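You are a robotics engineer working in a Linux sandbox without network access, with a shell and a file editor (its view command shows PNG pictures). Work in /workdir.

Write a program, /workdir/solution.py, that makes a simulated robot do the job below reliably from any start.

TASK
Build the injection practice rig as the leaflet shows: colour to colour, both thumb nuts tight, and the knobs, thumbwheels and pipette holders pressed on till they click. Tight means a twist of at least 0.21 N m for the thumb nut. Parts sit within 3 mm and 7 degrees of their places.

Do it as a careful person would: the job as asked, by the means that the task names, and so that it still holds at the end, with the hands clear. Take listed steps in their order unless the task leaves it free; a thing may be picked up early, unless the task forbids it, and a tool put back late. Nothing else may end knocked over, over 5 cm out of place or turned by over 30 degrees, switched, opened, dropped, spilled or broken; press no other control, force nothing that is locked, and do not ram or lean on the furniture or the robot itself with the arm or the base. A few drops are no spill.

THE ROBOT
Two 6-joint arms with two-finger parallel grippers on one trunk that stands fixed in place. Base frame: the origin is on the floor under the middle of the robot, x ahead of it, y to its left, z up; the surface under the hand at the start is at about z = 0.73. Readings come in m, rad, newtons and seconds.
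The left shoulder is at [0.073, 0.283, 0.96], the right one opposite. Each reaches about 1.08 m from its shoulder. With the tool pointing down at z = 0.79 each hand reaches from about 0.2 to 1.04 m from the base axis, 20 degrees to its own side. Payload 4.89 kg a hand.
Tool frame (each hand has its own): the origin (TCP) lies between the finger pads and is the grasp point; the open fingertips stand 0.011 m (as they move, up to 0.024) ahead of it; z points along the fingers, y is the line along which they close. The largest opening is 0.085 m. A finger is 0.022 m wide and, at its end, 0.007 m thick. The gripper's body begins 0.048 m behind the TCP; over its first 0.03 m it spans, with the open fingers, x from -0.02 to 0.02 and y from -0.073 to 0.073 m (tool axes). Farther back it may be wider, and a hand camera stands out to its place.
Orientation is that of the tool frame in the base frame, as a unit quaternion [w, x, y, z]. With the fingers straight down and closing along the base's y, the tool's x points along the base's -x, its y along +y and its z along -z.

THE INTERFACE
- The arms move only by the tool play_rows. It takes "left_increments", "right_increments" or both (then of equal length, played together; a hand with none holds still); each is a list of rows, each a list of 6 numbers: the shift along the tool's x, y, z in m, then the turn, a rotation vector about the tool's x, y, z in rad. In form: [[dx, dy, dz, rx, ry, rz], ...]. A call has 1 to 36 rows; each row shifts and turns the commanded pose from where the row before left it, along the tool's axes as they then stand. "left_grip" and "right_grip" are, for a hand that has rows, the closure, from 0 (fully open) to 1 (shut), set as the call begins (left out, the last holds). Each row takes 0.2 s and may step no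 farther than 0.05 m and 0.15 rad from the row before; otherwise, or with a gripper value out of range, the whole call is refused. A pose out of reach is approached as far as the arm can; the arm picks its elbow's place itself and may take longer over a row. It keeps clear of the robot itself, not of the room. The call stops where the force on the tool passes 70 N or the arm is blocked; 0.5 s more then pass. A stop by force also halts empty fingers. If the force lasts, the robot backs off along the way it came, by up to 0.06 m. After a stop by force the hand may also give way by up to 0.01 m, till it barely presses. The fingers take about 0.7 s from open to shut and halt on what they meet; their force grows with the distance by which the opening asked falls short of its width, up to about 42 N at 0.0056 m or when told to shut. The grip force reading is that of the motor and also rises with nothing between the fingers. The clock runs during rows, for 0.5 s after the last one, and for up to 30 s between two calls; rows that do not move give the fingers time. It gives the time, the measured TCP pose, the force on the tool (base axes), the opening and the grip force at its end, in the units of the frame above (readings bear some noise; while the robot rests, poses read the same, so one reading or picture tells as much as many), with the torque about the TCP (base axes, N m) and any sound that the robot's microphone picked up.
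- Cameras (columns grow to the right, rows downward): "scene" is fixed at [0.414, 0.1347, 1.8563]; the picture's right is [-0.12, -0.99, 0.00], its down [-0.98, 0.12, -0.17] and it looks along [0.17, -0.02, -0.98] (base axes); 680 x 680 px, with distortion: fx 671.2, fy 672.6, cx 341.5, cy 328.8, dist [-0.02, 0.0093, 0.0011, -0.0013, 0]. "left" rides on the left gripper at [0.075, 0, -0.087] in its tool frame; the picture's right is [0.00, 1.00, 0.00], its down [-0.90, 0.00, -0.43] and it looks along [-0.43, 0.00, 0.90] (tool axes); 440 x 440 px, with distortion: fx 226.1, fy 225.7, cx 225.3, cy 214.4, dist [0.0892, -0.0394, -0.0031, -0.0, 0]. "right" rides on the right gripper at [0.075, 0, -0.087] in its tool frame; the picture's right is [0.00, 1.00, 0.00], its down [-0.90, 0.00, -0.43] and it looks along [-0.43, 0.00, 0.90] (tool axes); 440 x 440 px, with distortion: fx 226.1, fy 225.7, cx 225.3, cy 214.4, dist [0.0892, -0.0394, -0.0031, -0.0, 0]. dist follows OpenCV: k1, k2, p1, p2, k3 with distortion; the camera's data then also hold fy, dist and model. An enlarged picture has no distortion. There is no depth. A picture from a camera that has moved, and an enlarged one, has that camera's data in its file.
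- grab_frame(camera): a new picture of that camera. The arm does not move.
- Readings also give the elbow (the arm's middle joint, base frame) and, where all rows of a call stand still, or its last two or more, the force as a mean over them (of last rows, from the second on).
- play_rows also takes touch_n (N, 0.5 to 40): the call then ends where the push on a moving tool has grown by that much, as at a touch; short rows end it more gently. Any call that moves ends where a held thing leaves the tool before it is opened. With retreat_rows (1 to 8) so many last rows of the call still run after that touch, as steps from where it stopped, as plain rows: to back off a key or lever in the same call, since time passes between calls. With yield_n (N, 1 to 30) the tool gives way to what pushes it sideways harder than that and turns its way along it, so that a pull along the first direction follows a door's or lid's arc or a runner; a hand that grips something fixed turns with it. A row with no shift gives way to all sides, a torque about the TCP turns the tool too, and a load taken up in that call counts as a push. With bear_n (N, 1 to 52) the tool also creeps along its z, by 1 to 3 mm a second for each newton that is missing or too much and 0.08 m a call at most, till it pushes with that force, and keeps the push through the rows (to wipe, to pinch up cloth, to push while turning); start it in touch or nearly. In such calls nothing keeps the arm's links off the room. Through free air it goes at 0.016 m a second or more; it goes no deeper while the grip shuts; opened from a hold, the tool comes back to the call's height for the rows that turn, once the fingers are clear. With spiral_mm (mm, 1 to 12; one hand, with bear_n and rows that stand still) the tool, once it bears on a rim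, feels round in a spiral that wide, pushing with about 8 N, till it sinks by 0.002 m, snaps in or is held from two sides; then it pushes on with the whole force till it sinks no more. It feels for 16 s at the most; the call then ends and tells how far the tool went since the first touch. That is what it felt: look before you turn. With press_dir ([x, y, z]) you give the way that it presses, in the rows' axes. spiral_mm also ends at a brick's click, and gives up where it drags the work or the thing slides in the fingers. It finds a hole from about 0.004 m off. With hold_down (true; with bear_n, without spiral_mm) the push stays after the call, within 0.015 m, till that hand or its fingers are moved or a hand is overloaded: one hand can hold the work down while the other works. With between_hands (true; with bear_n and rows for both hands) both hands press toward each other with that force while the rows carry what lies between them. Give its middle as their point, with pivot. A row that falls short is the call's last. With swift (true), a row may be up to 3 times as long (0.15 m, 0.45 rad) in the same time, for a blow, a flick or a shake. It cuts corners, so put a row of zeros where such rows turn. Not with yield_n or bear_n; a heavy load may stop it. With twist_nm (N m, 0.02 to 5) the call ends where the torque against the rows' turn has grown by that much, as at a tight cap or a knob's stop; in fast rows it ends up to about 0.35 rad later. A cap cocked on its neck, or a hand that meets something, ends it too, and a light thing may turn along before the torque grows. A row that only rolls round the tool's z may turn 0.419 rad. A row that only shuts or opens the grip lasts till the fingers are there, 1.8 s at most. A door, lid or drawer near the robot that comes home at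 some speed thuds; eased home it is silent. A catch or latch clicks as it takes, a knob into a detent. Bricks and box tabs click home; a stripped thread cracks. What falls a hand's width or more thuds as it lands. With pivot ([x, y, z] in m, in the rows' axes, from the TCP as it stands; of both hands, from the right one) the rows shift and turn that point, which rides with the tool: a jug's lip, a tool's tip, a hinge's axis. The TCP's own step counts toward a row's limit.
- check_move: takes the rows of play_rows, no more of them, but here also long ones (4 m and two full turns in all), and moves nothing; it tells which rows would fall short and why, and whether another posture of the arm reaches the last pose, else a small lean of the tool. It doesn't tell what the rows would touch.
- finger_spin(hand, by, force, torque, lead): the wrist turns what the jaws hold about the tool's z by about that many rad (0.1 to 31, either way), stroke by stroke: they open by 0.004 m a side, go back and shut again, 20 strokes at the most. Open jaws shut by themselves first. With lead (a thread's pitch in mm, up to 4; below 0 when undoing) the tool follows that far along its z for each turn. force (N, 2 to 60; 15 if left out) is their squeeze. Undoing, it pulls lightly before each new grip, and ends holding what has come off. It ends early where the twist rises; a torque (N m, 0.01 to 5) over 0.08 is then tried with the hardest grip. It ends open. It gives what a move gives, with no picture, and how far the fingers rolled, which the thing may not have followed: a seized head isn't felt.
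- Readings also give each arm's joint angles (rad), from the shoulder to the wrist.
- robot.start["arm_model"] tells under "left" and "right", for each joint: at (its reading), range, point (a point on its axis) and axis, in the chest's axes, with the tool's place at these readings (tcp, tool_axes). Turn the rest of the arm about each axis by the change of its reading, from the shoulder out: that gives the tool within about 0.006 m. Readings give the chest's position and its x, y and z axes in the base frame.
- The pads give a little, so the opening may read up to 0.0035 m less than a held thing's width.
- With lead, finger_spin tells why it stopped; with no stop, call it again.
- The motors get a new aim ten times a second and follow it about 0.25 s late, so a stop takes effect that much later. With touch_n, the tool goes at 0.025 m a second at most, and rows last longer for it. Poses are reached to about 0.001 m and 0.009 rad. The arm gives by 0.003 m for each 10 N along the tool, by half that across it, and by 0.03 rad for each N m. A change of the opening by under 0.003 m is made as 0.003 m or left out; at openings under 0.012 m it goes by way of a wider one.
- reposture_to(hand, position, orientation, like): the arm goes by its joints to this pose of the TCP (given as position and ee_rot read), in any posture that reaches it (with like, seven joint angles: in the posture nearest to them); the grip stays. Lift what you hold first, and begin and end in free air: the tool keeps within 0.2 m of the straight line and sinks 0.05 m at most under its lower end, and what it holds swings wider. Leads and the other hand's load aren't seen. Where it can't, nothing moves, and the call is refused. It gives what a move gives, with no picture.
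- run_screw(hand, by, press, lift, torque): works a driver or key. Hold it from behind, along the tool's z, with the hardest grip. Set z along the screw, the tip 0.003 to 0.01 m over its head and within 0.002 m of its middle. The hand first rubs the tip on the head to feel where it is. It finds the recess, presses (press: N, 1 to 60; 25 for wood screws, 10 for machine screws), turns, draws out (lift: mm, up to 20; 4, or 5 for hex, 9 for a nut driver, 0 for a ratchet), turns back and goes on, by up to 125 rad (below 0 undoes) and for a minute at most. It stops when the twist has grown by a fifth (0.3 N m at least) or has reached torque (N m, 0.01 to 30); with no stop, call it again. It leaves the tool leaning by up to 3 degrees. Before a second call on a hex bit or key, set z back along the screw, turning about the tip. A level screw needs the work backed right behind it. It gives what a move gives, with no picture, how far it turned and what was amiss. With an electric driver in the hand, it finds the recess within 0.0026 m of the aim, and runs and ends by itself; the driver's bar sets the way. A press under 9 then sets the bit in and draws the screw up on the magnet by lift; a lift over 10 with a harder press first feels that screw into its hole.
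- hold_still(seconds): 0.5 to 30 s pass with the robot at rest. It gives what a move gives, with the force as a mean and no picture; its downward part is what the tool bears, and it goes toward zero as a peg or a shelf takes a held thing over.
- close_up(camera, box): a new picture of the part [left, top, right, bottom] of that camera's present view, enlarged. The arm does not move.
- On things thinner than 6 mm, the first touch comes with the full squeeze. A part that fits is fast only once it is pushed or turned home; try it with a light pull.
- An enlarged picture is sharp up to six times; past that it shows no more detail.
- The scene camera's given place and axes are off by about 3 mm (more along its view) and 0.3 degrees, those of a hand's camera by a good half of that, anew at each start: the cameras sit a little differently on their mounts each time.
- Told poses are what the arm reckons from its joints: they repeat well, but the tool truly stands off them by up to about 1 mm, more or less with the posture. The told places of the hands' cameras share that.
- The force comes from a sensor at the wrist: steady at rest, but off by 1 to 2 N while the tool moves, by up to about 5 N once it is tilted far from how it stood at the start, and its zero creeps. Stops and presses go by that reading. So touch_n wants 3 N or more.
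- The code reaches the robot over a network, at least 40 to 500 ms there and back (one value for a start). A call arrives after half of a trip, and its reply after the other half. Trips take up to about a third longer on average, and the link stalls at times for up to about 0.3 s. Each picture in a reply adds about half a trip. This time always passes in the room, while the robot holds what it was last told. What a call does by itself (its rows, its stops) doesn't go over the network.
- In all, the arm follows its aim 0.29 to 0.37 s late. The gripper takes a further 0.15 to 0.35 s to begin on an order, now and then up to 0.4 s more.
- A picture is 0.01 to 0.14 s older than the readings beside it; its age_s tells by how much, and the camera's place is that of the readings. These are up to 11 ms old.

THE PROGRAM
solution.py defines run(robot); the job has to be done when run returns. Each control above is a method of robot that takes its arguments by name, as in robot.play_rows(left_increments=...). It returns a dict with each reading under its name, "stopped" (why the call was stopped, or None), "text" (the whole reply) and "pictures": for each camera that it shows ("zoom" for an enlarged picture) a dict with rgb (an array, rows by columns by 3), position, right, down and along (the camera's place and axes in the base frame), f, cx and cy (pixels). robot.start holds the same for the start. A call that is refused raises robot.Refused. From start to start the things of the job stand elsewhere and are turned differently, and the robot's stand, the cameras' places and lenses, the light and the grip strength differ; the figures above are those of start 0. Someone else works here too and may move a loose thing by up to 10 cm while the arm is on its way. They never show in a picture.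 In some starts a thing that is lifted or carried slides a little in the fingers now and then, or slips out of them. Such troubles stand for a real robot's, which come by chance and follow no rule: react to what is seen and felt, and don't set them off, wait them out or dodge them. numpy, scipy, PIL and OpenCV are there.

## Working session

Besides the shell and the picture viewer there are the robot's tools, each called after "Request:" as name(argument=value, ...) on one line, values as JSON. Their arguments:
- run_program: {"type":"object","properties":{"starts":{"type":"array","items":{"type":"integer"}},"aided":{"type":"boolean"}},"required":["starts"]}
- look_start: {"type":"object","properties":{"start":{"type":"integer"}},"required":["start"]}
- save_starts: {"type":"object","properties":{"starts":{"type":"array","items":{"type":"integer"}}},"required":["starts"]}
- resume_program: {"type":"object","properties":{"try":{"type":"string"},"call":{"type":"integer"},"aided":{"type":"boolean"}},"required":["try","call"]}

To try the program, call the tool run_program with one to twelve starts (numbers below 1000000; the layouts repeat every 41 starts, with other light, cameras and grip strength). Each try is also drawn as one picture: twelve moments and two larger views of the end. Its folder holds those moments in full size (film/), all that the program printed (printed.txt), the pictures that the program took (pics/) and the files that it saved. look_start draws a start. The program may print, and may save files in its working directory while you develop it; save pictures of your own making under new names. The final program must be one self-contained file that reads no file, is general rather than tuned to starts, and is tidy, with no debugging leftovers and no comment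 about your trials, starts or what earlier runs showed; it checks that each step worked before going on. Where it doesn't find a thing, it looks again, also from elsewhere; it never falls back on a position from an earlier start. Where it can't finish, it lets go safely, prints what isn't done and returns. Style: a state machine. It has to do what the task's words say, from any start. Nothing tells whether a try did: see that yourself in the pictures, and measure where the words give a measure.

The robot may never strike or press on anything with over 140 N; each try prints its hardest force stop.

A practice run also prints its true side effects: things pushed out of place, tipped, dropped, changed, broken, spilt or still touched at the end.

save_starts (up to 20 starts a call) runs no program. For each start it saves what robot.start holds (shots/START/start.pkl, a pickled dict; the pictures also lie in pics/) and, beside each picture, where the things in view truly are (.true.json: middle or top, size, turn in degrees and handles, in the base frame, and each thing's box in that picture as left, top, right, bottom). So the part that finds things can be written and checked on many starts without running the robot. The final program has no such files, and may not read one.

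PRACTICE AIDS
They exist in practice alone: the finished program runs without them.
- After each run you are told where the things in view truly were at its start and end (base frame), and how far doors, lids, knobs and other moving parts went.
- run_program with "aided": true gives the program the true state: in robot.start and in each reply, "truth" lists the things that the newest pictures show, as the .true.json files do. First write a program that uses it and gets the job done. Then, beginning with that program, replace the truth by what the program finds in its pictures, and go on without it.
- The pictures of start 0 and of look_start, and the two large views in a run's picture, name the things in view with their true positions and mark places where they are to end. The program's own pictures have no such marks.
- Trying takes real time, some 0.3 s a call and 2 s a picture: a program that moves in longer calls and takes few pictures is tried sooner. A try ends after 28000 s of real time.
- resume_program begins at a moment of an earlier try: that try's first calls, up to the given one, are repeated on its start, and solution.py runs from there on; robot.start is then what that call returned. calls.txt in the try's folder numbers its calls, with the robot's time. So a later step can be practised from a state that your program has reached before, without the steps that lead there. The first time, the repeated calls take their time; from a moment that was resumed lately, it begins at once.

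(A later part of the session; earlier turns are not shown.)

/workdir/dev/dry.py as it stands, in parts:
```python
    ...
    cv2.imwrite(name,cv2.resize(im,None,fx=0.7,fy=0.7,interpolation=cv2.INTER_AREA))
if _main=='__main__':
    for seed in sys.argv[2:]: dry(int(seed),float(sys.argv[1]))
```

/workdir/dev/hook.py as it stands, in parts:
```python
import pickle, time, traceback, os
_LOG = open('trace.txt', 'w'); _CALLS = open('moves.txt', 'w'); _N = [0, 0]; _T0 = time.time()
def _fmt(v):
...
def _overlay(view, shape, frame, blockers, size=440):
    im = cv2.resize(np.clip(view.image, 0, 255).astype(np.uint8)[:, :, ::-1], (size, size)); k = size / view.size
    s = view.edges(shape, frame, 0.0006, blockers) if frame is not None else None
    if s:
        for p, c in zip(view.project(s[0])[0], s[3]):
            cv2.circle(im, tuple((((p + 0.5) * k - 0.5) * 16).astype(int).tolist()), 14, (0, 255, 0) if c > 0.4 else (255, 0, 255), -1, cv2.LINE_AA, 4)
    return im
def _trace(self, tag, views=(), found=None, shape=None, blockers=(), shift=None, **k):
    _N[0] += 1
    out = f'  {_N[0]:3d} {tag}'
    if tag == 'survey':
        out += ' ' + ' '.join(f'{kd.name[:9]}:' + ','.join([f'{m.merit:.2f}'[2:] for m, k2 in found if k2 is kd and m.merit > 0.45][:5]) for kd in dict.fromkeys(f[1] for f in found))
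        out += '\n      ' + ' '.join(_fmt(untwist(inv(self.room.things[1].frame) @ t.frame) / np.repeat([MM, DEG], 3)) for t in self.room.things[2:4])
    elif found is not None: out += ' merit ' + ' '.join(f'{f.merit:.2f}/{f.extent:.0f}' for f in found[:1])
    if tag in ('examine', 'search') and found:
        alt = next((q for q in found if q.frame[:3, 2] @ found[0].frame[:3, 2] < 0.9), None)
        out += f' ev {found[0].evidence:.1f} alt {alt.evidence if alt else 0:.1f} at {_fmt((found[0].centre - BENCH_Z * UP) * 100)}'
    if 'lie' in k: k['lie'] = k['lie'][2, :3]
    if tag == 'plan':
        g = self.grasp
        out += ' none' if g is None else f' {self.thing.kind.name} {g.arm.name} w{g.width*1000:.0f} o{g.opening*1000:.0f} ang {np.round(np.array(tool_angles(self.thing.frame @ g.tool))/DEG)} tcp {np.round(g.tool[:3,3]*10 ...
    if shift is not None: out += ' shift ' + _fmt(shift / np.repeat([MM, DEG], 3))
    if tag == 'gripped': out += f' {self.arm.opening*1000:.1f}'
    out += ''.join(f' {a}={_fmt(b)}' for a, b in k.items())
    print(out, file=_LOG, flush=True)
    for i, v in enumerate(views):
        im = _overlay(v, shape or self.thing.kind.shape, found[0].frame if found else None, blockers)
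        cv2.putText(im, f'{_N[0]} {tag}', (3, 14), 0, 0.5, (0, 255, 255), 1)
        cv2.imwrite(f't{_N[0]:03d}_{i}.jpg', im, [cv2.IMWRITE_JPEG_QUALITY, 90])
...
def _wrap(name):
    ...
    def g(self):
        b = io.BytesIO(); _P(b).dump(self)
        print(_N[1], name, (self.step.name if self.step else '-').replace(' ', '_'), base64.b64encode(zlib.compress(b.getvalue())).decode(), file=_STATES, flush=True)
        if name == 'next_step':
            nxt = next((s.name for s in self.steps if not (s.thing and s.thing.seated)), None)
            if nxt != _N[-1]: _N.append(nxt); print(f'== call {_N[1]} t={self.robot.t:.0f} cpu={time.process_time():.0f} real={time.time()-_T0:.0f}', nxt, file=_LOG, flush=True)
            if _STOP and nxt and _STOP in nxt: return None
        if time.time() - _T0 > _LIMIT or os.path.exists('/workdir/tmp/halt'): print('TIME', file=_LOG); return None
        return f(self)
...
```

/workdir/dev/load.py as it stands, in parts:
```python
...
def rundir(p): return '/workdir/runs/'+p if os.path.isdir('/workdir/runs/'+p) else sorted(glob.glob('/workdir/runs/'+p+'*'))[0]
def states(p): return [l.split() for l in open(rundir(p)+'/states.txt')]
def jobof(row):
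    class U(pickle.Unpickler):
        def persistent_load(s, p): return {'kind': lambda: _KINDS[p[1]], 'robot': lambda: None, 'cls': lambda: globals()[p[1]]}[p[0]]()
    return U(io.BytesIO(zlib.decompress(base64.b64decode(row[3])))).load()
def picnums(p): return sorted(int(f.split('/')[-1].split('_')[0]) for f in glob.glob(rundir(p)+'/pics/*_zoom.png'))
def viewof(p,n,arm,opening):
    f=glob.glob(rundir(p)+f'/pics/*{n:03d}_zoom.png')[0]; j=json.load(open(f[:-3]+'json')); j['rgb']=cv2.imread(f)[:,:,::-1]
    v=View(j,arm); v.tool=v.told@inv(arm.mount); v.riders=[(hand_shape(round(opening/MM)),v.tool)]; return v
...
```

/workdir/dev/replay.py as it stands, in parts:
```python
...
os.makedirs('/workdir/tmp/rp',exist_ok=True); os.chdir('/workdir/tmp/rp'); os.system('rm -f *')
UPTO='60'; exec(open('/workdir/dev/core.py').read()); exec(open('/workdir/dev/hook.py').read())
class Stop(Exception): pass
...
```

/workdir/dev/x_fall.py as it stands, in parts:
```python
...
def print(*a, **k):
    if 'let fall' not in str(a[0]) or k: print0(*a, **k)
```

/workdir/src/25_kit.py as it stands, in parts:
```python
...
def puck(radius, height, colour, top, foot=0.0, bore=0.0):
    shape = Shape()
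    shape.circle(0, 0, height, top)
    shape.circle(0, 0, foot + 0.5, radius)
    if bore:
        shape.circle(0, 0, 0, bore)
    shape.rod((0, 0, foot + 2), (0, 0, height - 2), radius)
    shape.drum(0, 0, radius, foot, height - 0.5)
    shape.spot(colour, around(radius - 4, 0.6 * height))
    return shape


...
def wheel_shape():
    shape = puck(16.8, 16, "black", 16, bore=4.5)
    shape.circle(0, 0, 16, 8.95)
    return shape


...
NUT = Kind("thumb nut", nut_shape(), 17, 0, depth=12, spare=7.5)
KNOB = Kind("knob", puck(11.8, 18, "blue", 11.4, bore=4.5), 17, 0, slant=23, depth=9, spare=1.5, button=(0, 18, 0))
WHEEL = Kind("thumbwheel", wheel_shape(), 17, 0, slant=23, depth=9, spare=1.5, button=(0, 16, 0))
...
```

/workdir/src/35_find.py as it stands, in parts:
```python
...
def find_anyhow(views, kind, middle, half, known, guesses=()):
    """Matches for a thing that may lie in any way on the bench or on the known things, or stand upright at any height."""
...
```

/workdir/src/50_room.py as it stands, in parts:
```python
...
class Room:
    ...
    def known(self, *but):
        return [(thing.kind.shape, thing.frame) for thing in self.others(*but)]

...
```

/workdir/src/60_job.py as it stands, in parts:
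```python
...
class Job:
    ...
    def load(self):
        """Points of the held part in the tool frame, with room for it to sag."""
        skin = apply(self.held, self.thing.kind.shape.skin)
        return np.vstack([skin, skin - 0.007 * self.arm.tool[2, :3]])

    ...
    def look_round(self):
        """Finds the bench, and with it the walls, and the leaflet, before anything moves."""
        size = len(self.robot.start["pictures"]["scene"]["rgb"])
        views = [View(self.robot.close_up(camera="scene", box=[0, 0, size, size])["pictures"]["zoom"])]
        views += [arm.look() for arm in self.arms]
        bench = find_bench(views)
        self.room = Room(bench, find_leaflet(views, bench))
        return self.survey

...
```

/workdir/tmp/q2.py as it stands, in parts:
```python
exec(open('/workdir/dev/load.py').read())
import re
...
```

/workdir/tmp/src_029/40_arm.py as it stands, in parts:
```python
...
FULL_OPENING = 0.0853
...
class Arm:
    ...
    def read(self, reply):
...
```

```bash
cd /workdir && cat src/30_vision.py
```

```text
# ---------------------------------------------------------------- pictures

HUES = {"red": 30, "gold": 76, "teal": 200, "blue": 254, "pink": 0}


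def likeness(rgb, colour):
    """How well pixels match a named colour, from 0 to 1."""
    red, green, blue = np.moveaxis(rgb, -1, 0)
    value = np.maximum(np.maximum(red, green), blue)
    a, b = (red - green) / (value + 10), ((red + green) / 2 - blue) / (value + 10)
    vivid = np.clip((np.hypot(a, b) - 0.18) / 0.11, 0, 1)
    if colour == "grey":
        return (1 - vivid) * np.clip((value - 50) / 30, 0, 1)
    if colour == "black":
        return (1 - vivid) * np.clip((140 - value) / 50, 0, 1)
    return vivid * np.clip((30 - np.abs(wrap(np.arctan2(b, a) - HUES[colour] * DEG)) / DEG) / 12, 0, 1)


def camera_pose(picture):
    frame = pose(*picture["position"])
    frame[:3, :3] = Rotation.from_matrix(np.stack([picture[k] for k in ("right", "down", "along")], 1)).as_matrix()
    return frame


def sample(image, pixels):
    pixels = pixels.astype(np.float32)
    return cv2.remap(image, pixels[..., 0], pixels[..., 1], cv2.INTER_LINEAR, borderMode=cv2.BORDER_REPLICATE)


class View:
    """An undistorted picture, the place of its camera, and the shapes that rode in front of it."""

    def __init__(self, picture, arm=None, riders=()):
        self.told, self.arm, self.riders = camera_pose(picture), arm, list(riders)
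        self.f, self.centre = picture["f"], np.array([picture["cx"], picture["cy"]])
        self.image = cv2.GaussianBlur(picture["rgb"].astype(np.float32), (0, 0), 0.7)
        self.size = len(self.image)
        self.cache = {}

    @property
    def camera(self):
        return self.told @ self.arm.correction if self.arm else self.told

    def project(self, points):
        seen = apply(inv(self.camera), points)
        depth = np.maximum(seen[:, 2], 1e-3)
        return seen[:, :2] / depth[:, None] * self.f + self.centre, depth

    def rays(self, pixels):
        return np.concatenate([(pixels - self.centre) / self.f, np.ones(pixels.shape[:-1] + (1,))], -1)

    def shows(self, points, blockers, own=()):
        """Which of the points are in the picture, and hidden neither by the blockers nor by their own shape."""
        eye = self.camera[:3, 3]
        pixels, depth = self.project(points)
        shown = (depth > 0.02) & (pixels > 5).all(1) & (pixels < self.size - 6).all(1)
        for screens, grow in ((own, -0.00015), (self.riders, 0.0005), (blockers, 0.0005)):
            for shape, frame in screens:
                if shown.any():
                    inward = inv(frame)
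                    shown[shown] = ~shape.hides(apply(inward, eye), apply(inward, points[shown]), grow)
        return shown

    def edges(self, shape, frame, reach, blockers):
        """Seeks the picture's edge within reach of each edge point of a shape.

        Gives the points, the way in which they would move across their edges (pixels per m), the offsets
        found (pixels), the clearness of each edge (0 to 1), each point's share where several coincide, and the scale.
        """
        camera = self.camera
        points, tangents = shape.outline(apply(inv(frame), camera[:3, 3]))
        shown = self.shows(apply(frame, points), blockers, [(shape, frame)])
        if shown.sum() < 4:
            return None
        points, tangents = apply(frame, points[shown]), tangents[shown] @ frame[:3, :3].T
        pixels, depth = self.project(points)
        along = self.project(points + 1e-4 * tangents)[0] - pixels
        along /= norm(along, axis=1, keepdims=True) + 1e-12
        across = np.c_[-along[:, 1], along[:, 0]]
        scale = self.f / np.median(depth)
        span = int(max(2, np.ceil(reach * scale)))
        steps = np.arange(-span - 2, span + 3)
        line = pixels[:, None] + steps[:, None] * across[:, None]
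        profile = sum(sample(self.image, line + k * along[:, None]) for k in (-1.5, 0, 1.5)) / 3
        slope = norm(profile[:, 2:] - profile[:, :-2], axis=2) / (profile.mean((1, 2))[:, None] + 25)
        a, b, c = slope[:, :-2], slope[:, 1:-1], slope[:, 2:]
        merit = np.where((b >= a) & (b > c), b / (b + 0.15), 0) * np.exp(-(steps[2:-2] / (span + 1)) ** 2)
        best = np.arange(len(merit)), merit.argmax(1)
        a, b, c = a[best], b[best], c[best]
        offset = np.clip(steps[2:-2][best[1]] + 0.5 * (a - c) / np.minimum(a - 2 * b + c, -1e-6), -span - 1, span + 1)
        clear = np.clip((b - 0.025) / 0.07, 0, 1) * (merit[best] > 0) * (1 - (offset / (span + 1)) ** 2) ** 2
        ways = np.c_[across * self.f, -(across * (pixels - self.centre)).sum(1)] / depth[:, None] @ camera[:3, :3].T
        share = 1 / np.maximum(1 - cdist(pixels, pixels) / (0.8 * shape.step * MM * scale), 0).sum(1)
        return points, ways, offset, clear, share, scale

    def field(self, name, cell):
        """One feature for the search, smoothed to a cell's width and halved in size."""
        if name not in self.cache:
            self.cache[name] = self.feature(name)
        if (name, cell) not in self.cache:
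            ray = self.camera[:3, :3] @ self.rays(np.full(2, self.size / 2))
            width = max(0.4 * cell * self.f * max(-ray[2], 0.3) / (self.camera[2, 3] - BENCH_Z), 0.5)
            self.cache[name, cell] = cv2.GaussianBlur(self.cache[name], (0, 0), width) * np.float32(5 * width if name == "edges" else 1)
        return self.cache[name, cell]

    def feature(self, name):
        half = (self.size // 2,) * 2
        if name == "open":
            grid = np.stack(np.meshgrid(*[(np.arange(44) + 0.5) * self.size / 44] * 2), -1).reshape(-1, 2)
            far, eye = apply(self.camera, self.rays(grid)), self.camera[:3, 3]
            hidden = far[:, 2] > eye[2] - 0.3
            for shape, frame in self.riders:
                hidden |= shape.hides(apply(inv(frame), eye), apply(inv(frame), far), 0.001)
            return cv2.resize((~hidden).reshape(44, 44).astype(np.float32), half)
        if name != "edges":
            return likeness(cv2.resize(self.image, half, interpolation=cv2.INTER_AREA), name)
        smooth = cv2.GaussianBlur(self.image, (0, 0), 0.7)
        gx, gy = cv2.Sobel(smooth, -1, 1, 0, scale=0.25), cv2.Sobel(smooth, -1, 0, 1, scale=0.25)
        xx, xy, yy = (gx * gx).sum(2), (gx * gy).sum(2), (gy * gy).sum(2)
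        strength = np.sqrt(xx + yy) / (smooth.mean(2) + 25)
        angle = 0.5 * np.arctan2(2 * xy, xx - yy)
        across = np.stack([np.cos(angle), np.sin(angle)], -1)
        grid = np.stack(np.meshgrid(*[np.arange(self.size, dtype=np.float32)] * 2), -1)
        crest = (strength >= sample(strength, grid + across)) & (strength > sample(strength, grid - across))
        normal = np.dstack([across * self.f, -(across * (grid - self.centre)).sum(2)]) @ self.camera[:2, :3].T
        double = 2 * np.arctan2(normal[..., 1], normal[..., 0])
        amount = crest * np.clip((strength - 0.015) / 0.08, 0, 1)
        edges = np.dstack([amount * np.cos(double), amount * np.sin(double)]).astype(np.float32)
        return cv2.resize(edges, half, interpolation=cv2.INTER_AREA)


# ---------------------------------------------------------------- finding and measuring

class Layer:
    """Several views laid over each other on one level plane, as a square map in which shapes are sought."""

    def __init__(self, views, middle, half, cell):
        self.views, self.cell = views, cell
        self.size = 2 * int(half / cell) + 1
        self.corner = np.array(middle) - np.array([1, 1, 0]) * (self.size // 2) * cell
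        self.maps = {}

    def map(self, name):
        if name not in self.maps:
            total, weights = 0.0, 1e-3
            for view in self.views:
                inward = inv(view.camera)
                lens = np.array([[view.f, 0, view.centre[0] - 0.5], [0, view.f, view.centre[1] - 0.5], [0, 0, 2]])
                warp = lens @ np.c_[inward[:3, :2] * self.cell, apply(inward, self.corner)]
                weight, value = (cv2.warpPerspective(view.field(n, self.cell), warp, (self.size, self.size),
                                                     flags=cv2.INTER_LINEAR | cv2.WARP_INVERSE_MAP) for n in ("open", name))
                weight = weight[..., None] ** 2
                total, weights = total + weight * np.atleast_3d(value), weights + weight
            mean = total / weights
            self.maps[name] = mean / np.maximum(norm(mean, axis=2, keepdims=True), 1)
        return self.maps[name]

    def headings(self):
        """For each of eight headings, a map of how clearly an edge runs that way."""
        edges = self.map("edges")
        return [-edges[..., 0] * np.float32(np.cos(a)) - edges[..., 1] * np.float32(np.sin(a)) for a in np.arange(8) * np.pi / 4]

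    def search(self, kind, count, yaws=None):
        """The likeliest poses of a kind whose face lies in this layer."""
        shape = kind.shape
        on_face = (np.abs(shape.points[:, 2] - kind.face) < 1.7 * self.cell) & (np.abs(shape.tangents[:, 2]) < 0.1)
        keep = np.flatnonzero(on_face)[::max(1, on_face.sum() // 60)]
        points, headings = shape.points[keep], np.arctan2(shape.tangents[keep, 1], shape.tangents[keep, 0])
        spots = [(c, p) for c, group in shape.spots for p in group if abs(p[2] - kind.face) < 0.0105]
        extent = norm(shape.points[:, :2], axis=1).max()
        margin = int(extent / self.cell) + 2

        def padded(image, share):
            return np.pad((image * share * 20000).astype(np.int16), margin)

        share = (0.65 if spots else 1.0) / len(points)
        bins = [padded(image, share) for image in self.headings()]
        colours = {c: padded(self.map(c)[..., 0], 0.35 / len(spots)) for c in {c for c, _ in spots}}
        if yaws is None:
            yaws = np.linspace(0, kind.turn, int(kind.turn * extent / (2 * self.cell)) + 1, endpoint=False)
        best, best_yaw = np.zeros((self.size, self.size), np.int16), np.zeros((self.size, self.size), np.float32)
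        for yaw in yaws:
            score = np.zeros_like(best)
            images = [bins[i] for i in np.rint((headings + yaw) * 8 / np.pi).astype(int) % 8] + [colours[c] for c, _ in spots]
            cells = np.rint(apply(pose(yaw=yaw), [*points, *(p for _, p in spots)]) / self.cell).astype(int) + margin
            for image, (x, y, _) in zip(images, cells):
                score += image[y:y + self.size, x:x + self.size]
            best_yaw[score > best] = yaw
            np.maximum(best, score, out=best)
        found = []
        for _ in range(count):
            y, x = np.unravel_index(best.argmax(), best.shape)
            found.append(pose(*(self.corner + (x * self.cell, y * self.cell, -kind.face)), best_yaw[y, x]))
            cv2.circle(best, (int(x), int(y)), 6, 0, -1)
        return found


class Pile:
    """Layers at all heights over one patch, and the relief of the known things on it: for a shape that may lie anyhow."""

    def __init__(self, views, shape, middle, half, known, cell=0.002):
        self.shape, self.cell = shape, cell
        self.margin = int(norm(shape.skin - shape.middle, axis=1).max() / cell) + 2
        self.count = 2 * int(half / cell) + 1
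        half = (self.count // 2 + self.margin + 0.5) * cell
        self.ground = Layer(views, (*middle[:2], BENCH_Z), half, cell)
        self.relief = self.relief_of(known)
        self.colours = sorted({colour for colour, _ in shape.spots})
        levels = max(self.relief.max(), round((middle[2] - BENCH_Z) / cell)) + min(2 * self.margin, 36)
        self.maps = np.zeros((levels, 8 + len(self.colours), *self.relief.shape), np.int8)
        for level, maps in enumerate(self.maps):
            layer = Layer(views, (*middle[:2], BENCH_Z + level * cell), half, cell)
            maps[:] = 100 * np.array(layer.headings() + [layer.map(colour)[..., 0] for colour in self.colours])

    def relief_of(self, known):
        """The height, in cells, at which a thing would come to lie on each cell; it passes under what overhangs."""
        relief = np.zeros((self.ground.size,) * 2, np.int16)
        hulls = [(apply(frame, hull) - self.ground.corner) / self.cell for shape, frame in known for hull in shape.hulls]
        for hull in sorted(hulls, key=lambda h: h[:, 2].min()):
            outline = cv2.convexHull(np.rint(hull[:, :2]).astype(np.int32))
            top = cv2.fillConvexPoly(np.zeros_like(relief), outline, round(hull[:, 2].max()))
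            np.maximum(relief, top, out=relief, where=relief > hull[:, 2].min() - 0.016 / self.cell)
        return relief

    def template(self, up):
        """With this direction of the shape up, from its middle: edges that show from above, their headings, and its underside."""
        shape, turn = self.shape, upended(up)[:3, :3]
        eye = shape.middle + 0.3 * np.asarray(up)
        points, tangents = shape.outline(eye)
        keep = np.flatnonzero(~shape.hides(eye, points, -0.00015) & (np.abs(tangents @ up) < 0.75))
        flat = (points[keep] @ turn.T)[:, :2]
        shares = np.cumsum(1 / np.maximum(1 - cdist(flat, flat) / 0.003, 0).sum(1))
        keep = keep[np.searchsorted(shares, (np.arange(48) + 0.5) / 48 * shares[-1])]
        tangents = tangents[keep] @ turn.T
        under = shape.skin[~shape.hides(2 * shape.middle - eye, shape.skin, -0.0005)]
        under = (under[::len(under) // 70 + 1] - shape.middle) @ turn.T
        under[:, :2] *= np.maximum(1 - self.cell / (norm(under[:, :2], axis=1, keepdims=True) + 1e-9), 0)
        return (points[keep] - shape.middle) @ turn.T, np.arctan2(tangents[:, 1], tangents[:, 0]), under

    def search(self, lies, turns, count):
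        """The likeliest poses, best first. A lie is the shape's direction that is up, and the height of its middle (None: on the relief)."""
        size, margin, cell = self.ground.size, self.margin, self.cell
        rows, columns = np.mgrid[:self.count, :self.count] + margin
        stride = self.maps[0].size
        flat = np.pad(self.maps.ravel(), (margin * stride, 2 * margin * stride))
        found = []
        for up, height in lies:
            points, headings, under = self.template(up)
            spots = apply(upended(up), np.vstack([group for _, group in self.shape.spots]) - self.shape.middle)
            colours = [8 + self.colours.index(colour) for colour, group in self.shape.spots for _ in group]
            for yaw in np.arange(turns) * 2 * np.pi / turns:
                turn = pose(yaw=yaw)
                level = np.full(rows.shape, 0 if height is None else round((height - BENCH_Z) / cell), np.int16)
                for x, y, z in np.rint(apply(turn, under) / cell).astype(int).tolist() if height is None else ():
                    np.maximum(level, self.relief[y + margin:, x + margin:][:self.count, :self.count] - z, out=level)
                cells = (level.astype(int) * stride + (rows - margin) * size + columns - margin).ravel()
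                channels = np.r_[np.rint((headings + yaw) * 8 / np.pi).astype(int) % 8, colours]
                starts = (np.rint(apply(turn, np.vstack([points, spots])) / cell).astype(int) + margin) @ (1, size, stride)
                votes = np.array([flat[start:].take(cells, mode="clip") for start in starts + channels * size ** 2])
                score = sum(share / len(part) * part.sum(0, np.int16) for share, part in zip((0.007, 0.003), np.split(votes, [len(points)])))
                score = score.reshape(rows.shape)
                for _ in range(count):
                    y, x = np.unravel_index(score.argmax(), score.shape)
                    place = self.ground.corner + cell * np.array([x + margin, y + margin, level[y, x]])
                    found.append((score[y, x], pose(*place, yaw) @ upended(up) @ pose(*-self.shape.middle)))
                    cv2.circle(score, (int(x), int(y)), 8, 0, -1)
        return [frame for _, frame in sorted(found, key=lambda f: -f[0])]


def fit(views, shape, frame, spread, reaches, blockers=(), axes=None):
    """Moves a shape till its edges lie on those of the views. Spread tells, in mm and degrees about the axes, how far it may be off."""
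    axes = frame if axes is None else axes
    stiffness = np.diag(1 / (np.array(spread) * np.repeat([MM, DEG], 3)) ** 2)
    change, moved = np.zeros(6), frame
    for reach in reaches:
        normal, pull = stiffness.copy(), -stiffness @ change
        for view in views:
            seen = view.edges(shape, moved, reach * MM, blockers)
            if seen:
                slopes, offset, weight = equations(seen, axes)
                normal += slopes.T @ (slopes * weight[:, None])
                pull += slopes.T @ (weight * offset)
        change = change + np.linalg.solve(normal, pull)
        moved = axes @ twist(change) @ inv(axes) @ frame
    return moved


def equations(seen, axes):
    """For edges that were seen: how they move with a shift and turn about the axes, how far they are off, and their weights."""
    points, ways, offset, clear, share, scale = seen
    ways = ways @ axes[:3, :3]
    weight = clear / (0.5 + (0.00015 * scale) ** 2) * min(1, 30 / (clear.sum() + 1))
    return np.c_[ways, np.cross(apply(inv(axes), points), ways)], offset, weight


class Match:
    """How well views bear a pose out: merit from 0 to 1, and evidence, which also grows with the length of edge that shows."""

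    def __init__(self, views, shape, frame, blockers=(), reach=0.7):
        self.frame, self.centre = frame, apply(frame, shape.middle)
        clear, self.extent, colours = 0.0, 0.0, [[]]
        for view in views:
            seen = view.edges(shape, frame, reach * MM, blockers)
            if seen:
                clear, self.extent = clear + seen[3] @ seen[4], self.extent + seen[4].sum()
                for colour, points in shape.spots:
                    own = [(shape, frame)] if shape.distance(points[:1]) > 0 else []
                    points = points[view.shows(apply(frame, points), blockers, own)]
                    if len(points):
                        colours.append(likeness(sample(view.image, view.project(apply(frame, points))[0][None])[0], colour))
        colours = np.concatenate(colours)
        self.merit = clear / (self.extent + 4) * min(0.3 + 1.4 * (colours.sum() + 0.03) / (len(colours) + 0.1), 1)
        self.evidence = (self.merit - 0.3) * np.sqrt(self.extent)


def fit_with_camera(arm, views, shape, first, correction):
    """Fits the pose of a thing that stands level, seen from several sides, together with how the hand's camera sits."""
    stiffness = 1 / (np.array([20, 20, 0.001, 0.02, 0.02, 5, 2, 2, 2, 0.25, 0.25, 0.25]) * np.repeat([MM, DEG] * 2, 3)) ** 2
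    change, frame, arm.correction = np.r_[np.zeros(6), untwist(correction)], first, correction
    for reach in (6, 5, 4, 4, 3, 3, 2, 1.5, 1, 0.7, 0.7):
        normal, pull = np.diag(stiffness), -stiffness * change
        for view in views:
            seen = view.edges(shape, frame, reach * MM, ())
            if seen:
                slopes, offset, weight = equations(seen, frame)
                slopes = np.c_[slopes, -equations(seen, view.camera)[0]]
                normal += slopes.T @ (slopes * weight[:, None])
                pull += slopes.T @ (weight * offset)
        change = change + np.linalg.solve(normal, pull)
        frame, arm.correction = first @ twist(change[:6]), twist(change[6:])
    return Match(views, shape, frame), arm.correction


def calibrate(arm, views, shape, frame):
    """Sets a hand's camera right by the best of such fits, begun from several places; gives the thing's pose."""
    for _ in range(3):
        correction = arm.correction
        fits = [fit_with_camera(arm, views, shape, frame @ pose(*shift), correction) for shift in ((0, 0, 0), *around(0.006, 0, 4))]
        match, arm.correction = max(fits, key=lambda found: found[0].merit)
        frame = match.frame
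        if match.merit > 0.88:
            break
    if match.merit < 0.7:
        raise Trouble("the pictures of the base do not agree")
    return frame
```

```bash
cd /workdir && sed -n 1,95p src/35_find.py
```

```text
# ---------------------------------------------------------------- finding parts

LEVEL = (3, 3, 0.01, 0.01, 0.01, 10)
ANYHOW = (3, 3, 3, 10, 10, 10)


def best_first(matches):
    return sorted(matches, key=lambda m: -m.evidence)


def refined(views, kind, frame, spread, known, reaches=(3.5, 2.5, 1.7, 1.2, 0.8, 0.6)):
    """The match that a fit from this pose comes to; the spread is meant along the base's axes."""
    shape, centre = kind.shape, apply(frame, kind.shape.middle)
    near = [(other, place) for other, place in known if norm(place[:2, 3] - centre[:2]) < other.reach + shape.reach + 0.06]
    scale = kind.cell / 0.0015
    return Match(views, shape, fit(views, shape, frame, spread, np.multiply(reaches, scale), near, pose(*centre)), near, max(0.7, reaches[-1] * scale))


def level_matches(views, kind, frames, known):
    """Fits that keep the height and the lean of these poses, also from the turns in which the kind looks much the same."""
    return best_first(refined(views, kind, frame @ pose(yaw=turn), LEVEL, known) for frame in frames for turn in kind.doubles)


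def find_bench(views):
    frames = Layer(views, (0.55, 0.15, BENCH_Z), 0.8, BENCH.cell).search(BENCH, 1, np.arange(-20, 20, 0.7) * DEG)
    return fit(views, BENCH.shape, frames[0], (10, 10, 0.1, 0.01, 0.01, 1), (10, 6, 4, 4))


def find_leaflet(views, bench):
    layer = Layer(views, apply(bench, [0.58, 0.37, LEAFLET.face]), 0.15, LEAFLET.cell)
    frames = [fit(views, LEAFLET.shape, frame @ pose(y=slide), (5, 20, 0.1, 0.01, 0.01, 1), (12, 6, 4, 4))
              for frame in layer.search(LEAFLET, 8, yaw_of(bench) + np.arange(-18, 18, 0.7) * DEG) for slide in (-0.016, 0, 0.016)]
    return max(frames, key=lambda frame: Match(views, LEAFLET.shape, frame, reach=4).merit)


class Survey:
    """Views of a stretch of the bench, in which things that stand upright are sought."""

    def __init__(self, views, middle, half):
        self.views, self.middle, self.half, self.layers = views, middle, half, {}

    def matches(self, kind, count, known):
        layer = Layer(self.views, (*self.middle[:2], BENCH_Z + kind.face), self.half, kind.cell)
        return level_matches(self.views, kind, self.layers.setdefault((kind.face, kind.cell), layer).search(kind, count), known)

    def best(self, kind, known=()):
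        match = self.matches(kind, 4, known)[0]
        if match.merit < 0.4:
            raise Trouble(f"the {kind.name} is not in sight")
        return match.frame


def find_racked(views, kind, rack):
    """The pose of a pipette holder on one end of the rack."""
    ends = [rack @ pose(yaw=flip) @ pose(-0.095, 0, 0.0583) for flip in (0, np.pi)]
    frames = [frame @ pitch(4 * DEG) for end in ends for frame in
              Layer(views, apply(end, kind.face * UP), 0.04, kind.cell).search(kind, 2, yaw_of(end) + np.arange(-15, 16, 5) * DEG)]
    return best_first(refined(views, kind, frame, LEVEL, ()) for frame in frames)[0].frame


def find_base_again(views, frame, known):
    """The match for the base, which may have slid a little; in doubt it is fitted from places round about too."""
    def fitted(shift):
        return refined(views, BASE, frame @ pose(*shift), (2, 2, 0.7, 0.1, 0.1, 0.7), known, (1.2, 0.8, 0.4, 0.3, 0.2))

    match = fitted((0, 0, 0))
    return match if match.merit > 0.8 else max([match, *map(fitted, around(0.005, 0))], key=lambda m: m.merit)


def find_held(views, kind, tool, held):
    """The match for a part in the fingers: either about as it was taken, or slid down between them."""
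    ranked = []
    for slide in (0, 0.003, 0.006, 0.009, 0.012, 0.015):
        spread = (0.3, 0.5, 2, 0.5, 2, 0.5) if slide else (1.5, 0.5, 0.2, 0.5, 0.7, 0.5)
        match = Match(views, kind.shape, fit(views, kind.shape, raised(tool @ held, -slide), spread, (2, 1.2, 0.7, 0.5, 0.4), (), tool), (), 0.4)
        aside = norm(match.centre[:2] - apply(tool @ held, kind.shape.middle)[:2])
        ranked.append((match.merit - 0.04 * bool(slide) - 0.01 * (aside / MM) ** 2, match))
    return max(ranked, key=lambda pair: pair[0])[1]


def settled(views, kind, match, known):
    """A match's pose, laid exactly flat where it nearly is so. A riser is the same either way up."""
    middle, frame = kind.shape.middle, match.frame
    if kind is RISER and frame[2, 2] < 0:
        frame = frame @ about(middle, DOWN)
    up = frame[2, :3]
    flat = up * (1, 1, 0) if kind.is_round and abs(up[2]) < 0.5 else np.round(up)
    if up @ flat < np.cos(4 * DEG) * norm(flat):
        return frame
    level = about(match.centre, upended(frame[:3, :3] @ flat)) @ frame
    height = apply(level, kind.shape.skin)[:, 2].min() - BENCH_Z
    if height < 0.003:
        level = refined(views, kind, raised(level, -height), LEVEL, known)
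```

```bash
cd /workdir && sed -n 95,140p src/35_find.py; cat dev/t_search.py | head -50; cat dev/dropdata.py | head -40; python - <<'E'
import glob,cv2,numpy as np
fs=[]
for r,n in (('8',197),('18',203),('21',171),('6',214),('6',318)):
    fs+=sorted(glob.glob(f'/workdir/runs/031_start{r}/t{n:03d}_*.jpg'))
ims=[cv2.imread(f)[90:350,90:350] for f in fs]
while len(ims)%6: ims.append(ims[0]*0)
cv2.imwrite('/workdir/tmp/a.png',np.vstack([np.hstack(ims[i:i+6]) for i in range(0,len(ims),6)]))
E
```

```text
        level = refined(views, kind, raised(level, -height), LEVEL, known)
    else:
        level = refined(views, kind, level, (3, 3, 3, 0.01, 0.01, 10), known)
    return level.frame if level.merit > match.merit - 0.04 else frame


def find_near(views, kind, frame, half, known, count=1):
    """Matches for a thing that lies as it did, but may have been shifted and turned."""
    centre = apply(frame, kind.shape.middle)
    found = Pile(views, kind.shape, centre, half, known).search([(frame[2, :3], centre[2])], 45, count)
    return level_matches(views, kind, [frame, *distinct(kind, found, count + 1, 1)], known)


def find_anyhow(views, kind, middle, half, known, guesses=()):
    """Matches for a thing that may lie in any way on the bench or on the known things, or stand upright at any height."""
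    pile = Pile(views, kind.shape, middle, half, known)
    lies = [(UP, BENCH_Z + level * pile.cell) for level in range(4, len(pile.maps) - 4, 2)]
    for lean in np.arange(0, 181, 15) * DEG:
        count = 1 if kind.is_round else max(1, 4 * round(6 * np.sin(lean)))
        lies += [(np.array(up), None) for up in around(np.sin(lean), np.cos(lean), count)]
    frames = [*guesses, *distinct(kind, pile.search(lies, 30, 2), 32, 6 if half > 0.03 else 20)]
    matches = best_first(refined(views, kind, frame, ANYHOW, known) for frame in frames)
    flips = np.c_[np.zeros((5, 3)), [(180, 0, 0), (0, 180, 0), (0, 0, 180), (90, 0, 0), (-90, 0, 0)]] * DEG
    jolts = np.vstack([np.eye(6), -np.eye(6)]) * np.repeat([0.005, 0.3], 3)
    for changes, count in ((flips, 3), (jolts, 2), (flips, 1)):
        frames = [match.frame @ about(kind.shape.middle, twist(change)) for match in matches[:count] for change in changes]
        matches = best_first(matches + [refined(views, kind, frame, ANYHOW, known) for frame in frames])
    return matches


def distinct(kind, frames, count, each):
    """The first few poses that differ from each other, with at most so many at each place."""
    kept = []
    for frame in frames:
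        centre = apply(frame, kind.shape.middle)
        near = [np.diag(frame[:3, :3].T @ other[:3, :3]) for other, place in kept if norm(centre - place) < 0.012]
        if len(near) < each and all((same[2] if kind.is_round else np.abs(same).min()) < 0.93 for same in near):
            kept.append((frame, centre))
        if len(kept) == count:
            break
    return [frame for frame, _ in kept]
exec(open('/workdir/dev/core.py').read())
NAMES={'riser block':RISER,'fine drive':FINE,'gold holder arm':GOLD,'teal coarse drive':COARSE['teal'],'red coarse drive':COARSE['red'],'teal injector barrel':BARREL['teal'],'red injector barrel':BARREL['red'],'round stage insert':INSERT,'practice dish':DISH,'thumb nut':NUT,'blue drive knob':KNOB,'black injector thumbwheel':WHEEL,'injection rig base':BASE}
for n in sys.argv[1:]:
    d=pickle.load(open(f'/workdir/runs/007_start{n}/log.pkl','rb')); t0=time.time()
    views=[View(l['pic'],None,[(hand_shape(85),l['tool'])]) for l in d['log'] if l['tag']=='survey']
    layers={}
    print('start',n)
    for kind in list(dict.fromkeys(NAMES.values()))+[RACK,*HOLDER.values()]:
        z=kind.face+(0.06 if kind in HOLDER.values() else 0); key=(z,kind.cell)
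        if key not in layers: layers[key]=Layer(views,(0.7,0.2,BENCH_Z+z),0.48,kind.cell)
        out=[]
        for fr,sc in layers[key].search(kind,4):
            fr=fit(views,kind.shape,fr,(3,3,1.5,0.1,0.1,5),(2.5,1.5,1,1))
            e,c,k=agreement(views,kind.shape,fr,reach=1.0)
            tr=[np.hypot(*(fr[:2,3]-t['centre'][:2]))*1000 for t in d['start']['truth'] if NAMES[t['name']] is kind]
            out.append(f"{'*%.0f'%min(tr) if tr and min(tr)<8 else '  '} {sc:.2f}/{e:.2f}/{c:.2f}")
        print(f'{kind.name[:12]:12}',' | '.join(out))
    print(time.time()-t0)
import pickle,glob
def load():
    out=[]
    for s in (5,7,9,11):
        for i,d in enumerate(pickle.load(open(f'/workdir/runs/017_start{s}/drops.pkl','rb'))):
            d['id']=f'{s}.{i}'; out.append(d)
    return out
```

View /workdir/tmp/a.png

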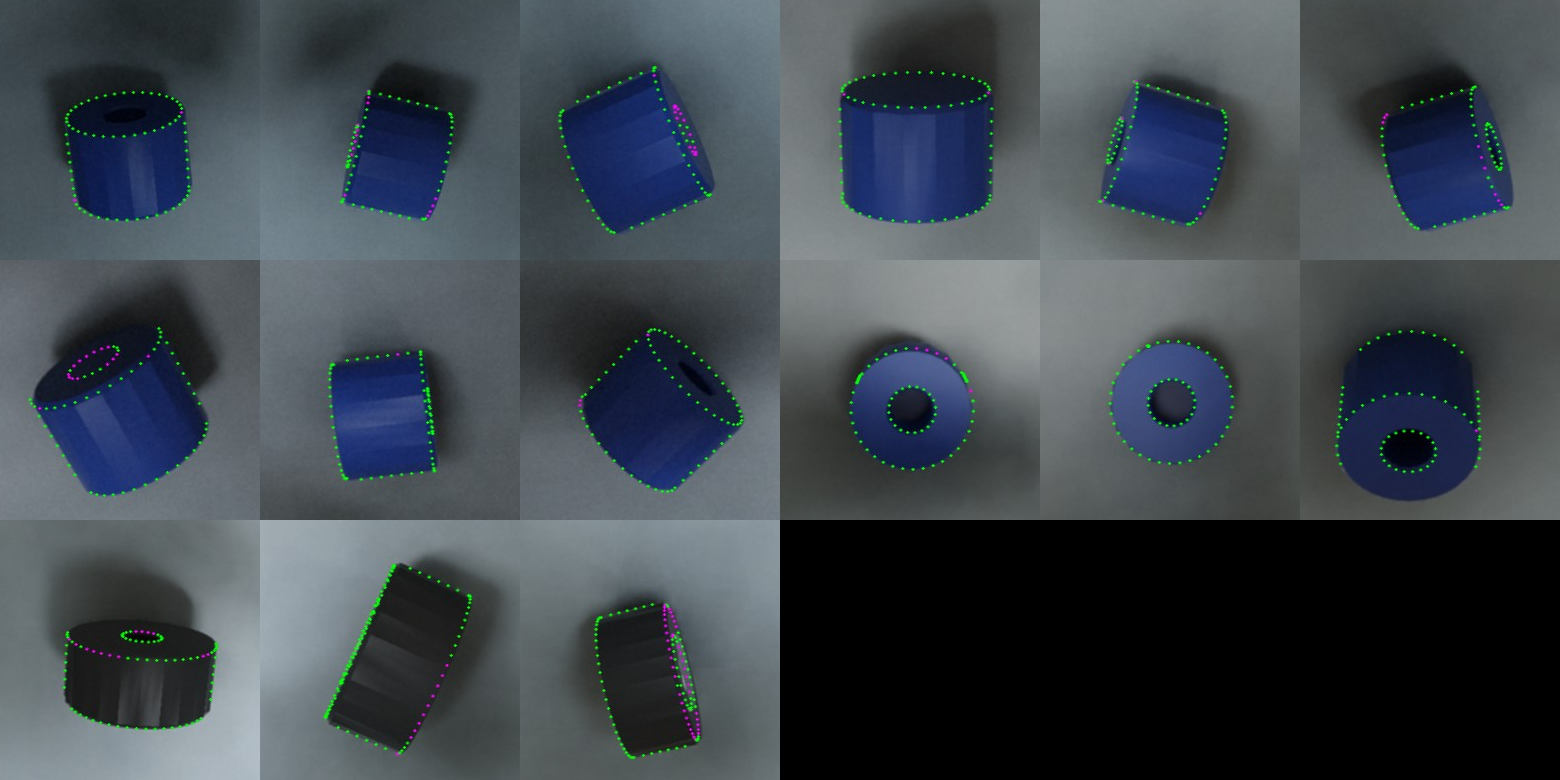

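```bash
cd /workdir && cat > dev/t_exam.py <<'E'
"""t_exam.py RUNGLOB KINDSUBSTR: redoes the recorded successful close looks"""
exec(open('/workdir/dev/load.py').read())
def exams(pattern, want=''):
    for d in sorted(glob.glob('/workdir/runs/'+pattern)):
        run=d.split('/')[-1]
        if not os.path.exists(d+'/states.txt'): continue
        rows=states(run); calls=[int(l.split()[0]) for l in open(d+'/calls.txt') if 'close_up' in l]; nums=picnums(run)
        for a,b in zip(rows,rows[1:]):
            if a[1]=='search' and b[1]=='next_step':
                job=jobof(b)
                if not any(w in job.thing.kind.name for w in want.split(',')): continue
                ns=[n for c,n in zip(calls,nums) if c<=int(b[0])][-3:]
                yield run,b[0],job,[viewof(run,n,job.arm,FULL_OPENING) for n in ns]
if __name__=='__main__':
    exec(open('/workdir/dev/hook.py').read().split('def _trace')[0].replace("_LOG = open('trace.txt', 'w'); _CALLS = open('moves.txt', 'w');",'').replace('\n _N','\n_N'))
    ims=[]
    for run,c,job,views in exams(sys.argv[1],sys.argv[2]):
        t=job.thing; known=job.room.known(t)
        ms=find_anyhow(views,t.kind,t.centre,0.02,known,[t.frame]); m=ms[0]
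        alt=next((q for q in ms if q.frame[:3,2]@m.frame[:3,2]<0.9),None)
        print(run[-7:],c,t.kind.name,f'{m.merit:.2f} ev {m.evidence:.1f} alt {alt.evidence:.1f} up {m.frame[2,2]:.2f} same {m.frame[:3,2]@t.frame[:3,2]:.2f}',flush=True)
        ims+=[_overlay(v,t.kind.shape,m.frame,known,330)[55:275,55:275] for v in views]
    while len(ims)%6: ims.append(ims[0]*0)
    cv2.imwrite('/workdir/tmp/a.png',np.vstack([np.hstack(ims[i:i+6]) for i in range(0,len(ims),6)]))
E
python - <<'E'
exec(open('/workdir/dev/ed.py').read())
import inspect; print(open('/workdir/dev/ed.py').read())
E
sed -i 's/^    shape.circle(0, 0, foot + 0.5, radius)$/    shape.circle(0, 0, foot + 0.5, radius)\n    shape.circle(0, 0, foot, radius - 0.5)/; s/11.4, bore=4.5/11.4, bore=4.85/; s/"black", 16, bore=4.5/"black", 16, bore=4.85/' src/25_kit.py && time python dev/t_exam.py '031*' knob,wheel,nut
```

```text
def sub(f,a,b):
    f='/workdir/'+f; s=open(f).read(); assert a in s,(f,a); open(f,'w').write(s.replace(a,b))
def between(f,a,b,new):
    f='/workdir/'+f; s=open(f).read(); i=s.index(a); j=s.index(b,i+1) if b else len(s); open(f,'w').write(s[:i]+new+s[j:])

start17 403 thumb nut 0.70 ev 6.3 alt 4.8 up -1.00 same 1.00
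start17 505 knob 0.85 ev 7.1 alt 4.1 up 1.00 same 1.00
start18 146 thumbwheel 0.53 ev 2.0 alt 1.2 up 1.00 same -0.97
start18 480 thumb nut 0.75 ev 6.2 alt 2.5 up 1.00 same 1.00
start18 617 knob 0.80 ev 6.8 alt 6.2 up -0.00 same 1.00
start20 401 thumb nut 0.87 ev 8.1 alt 3.0 up 1.00 same 1.00
start20 468 knob 0.82 ev 7.0 alt 6.4 up 0.00 same 1.00
start21 294 thumb nut 0.78 ev 6.4 alt 3.3 up 1.00 same 1.00
start21 380 thumb nut 0.73 ev 7.2 alt 4.2 up -1.00 same 1.00
start21 477 knob 0.82 ev 6.8 alt 6.8 up 0.00 same 1.00
_start3 373 thumb nut 0.58 ev 3.9 alt 3.0 up 0.96 same 0.99
_start3 416 thumb nut 0.60 ev 4.2 alt 3.4 up 0.96 same 1.00
_start3 494 thumb nut 0.62 ev 4.5 alt 3.0 up 0.96 same 1.00
_start3 1199 thumb nut 0.58 ev 3.9 alt 3.1 up 0.92 same 0.99
_start3 1249 thumb nut 0.60 ev 4.3 alt 4.0 up 0.80 same 1.00
_start4 293 thumb nut 0.76 ev 7.8 alt 6.1 up -1.00 same 1.00
_start4 439 knob 0.89 ev 7.7 alt 7.0 up 1.00 same 1.00
_start6 410 thumb nut 0.79 ev 8.2 alt 4.7 up -1.00 same 1.00
_start6 582 knob 0.82 ev 7.4 alt 6.7 up -1.00 same 1.00
_start6 833 thumbwheel 0.78 ev 7.0 alt 6.2 up -0.01 same 1.00
_start8 412 thumb nut 0.77 ev 7.8 alt 5.2 up -1.00 same 1.00
_start8 519 knob 0.80 ev 6.7 alt 6.5 up 0.01 same -1.00
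real	1m21.745s
user	1m18.349s
sys	0m0.652s
```

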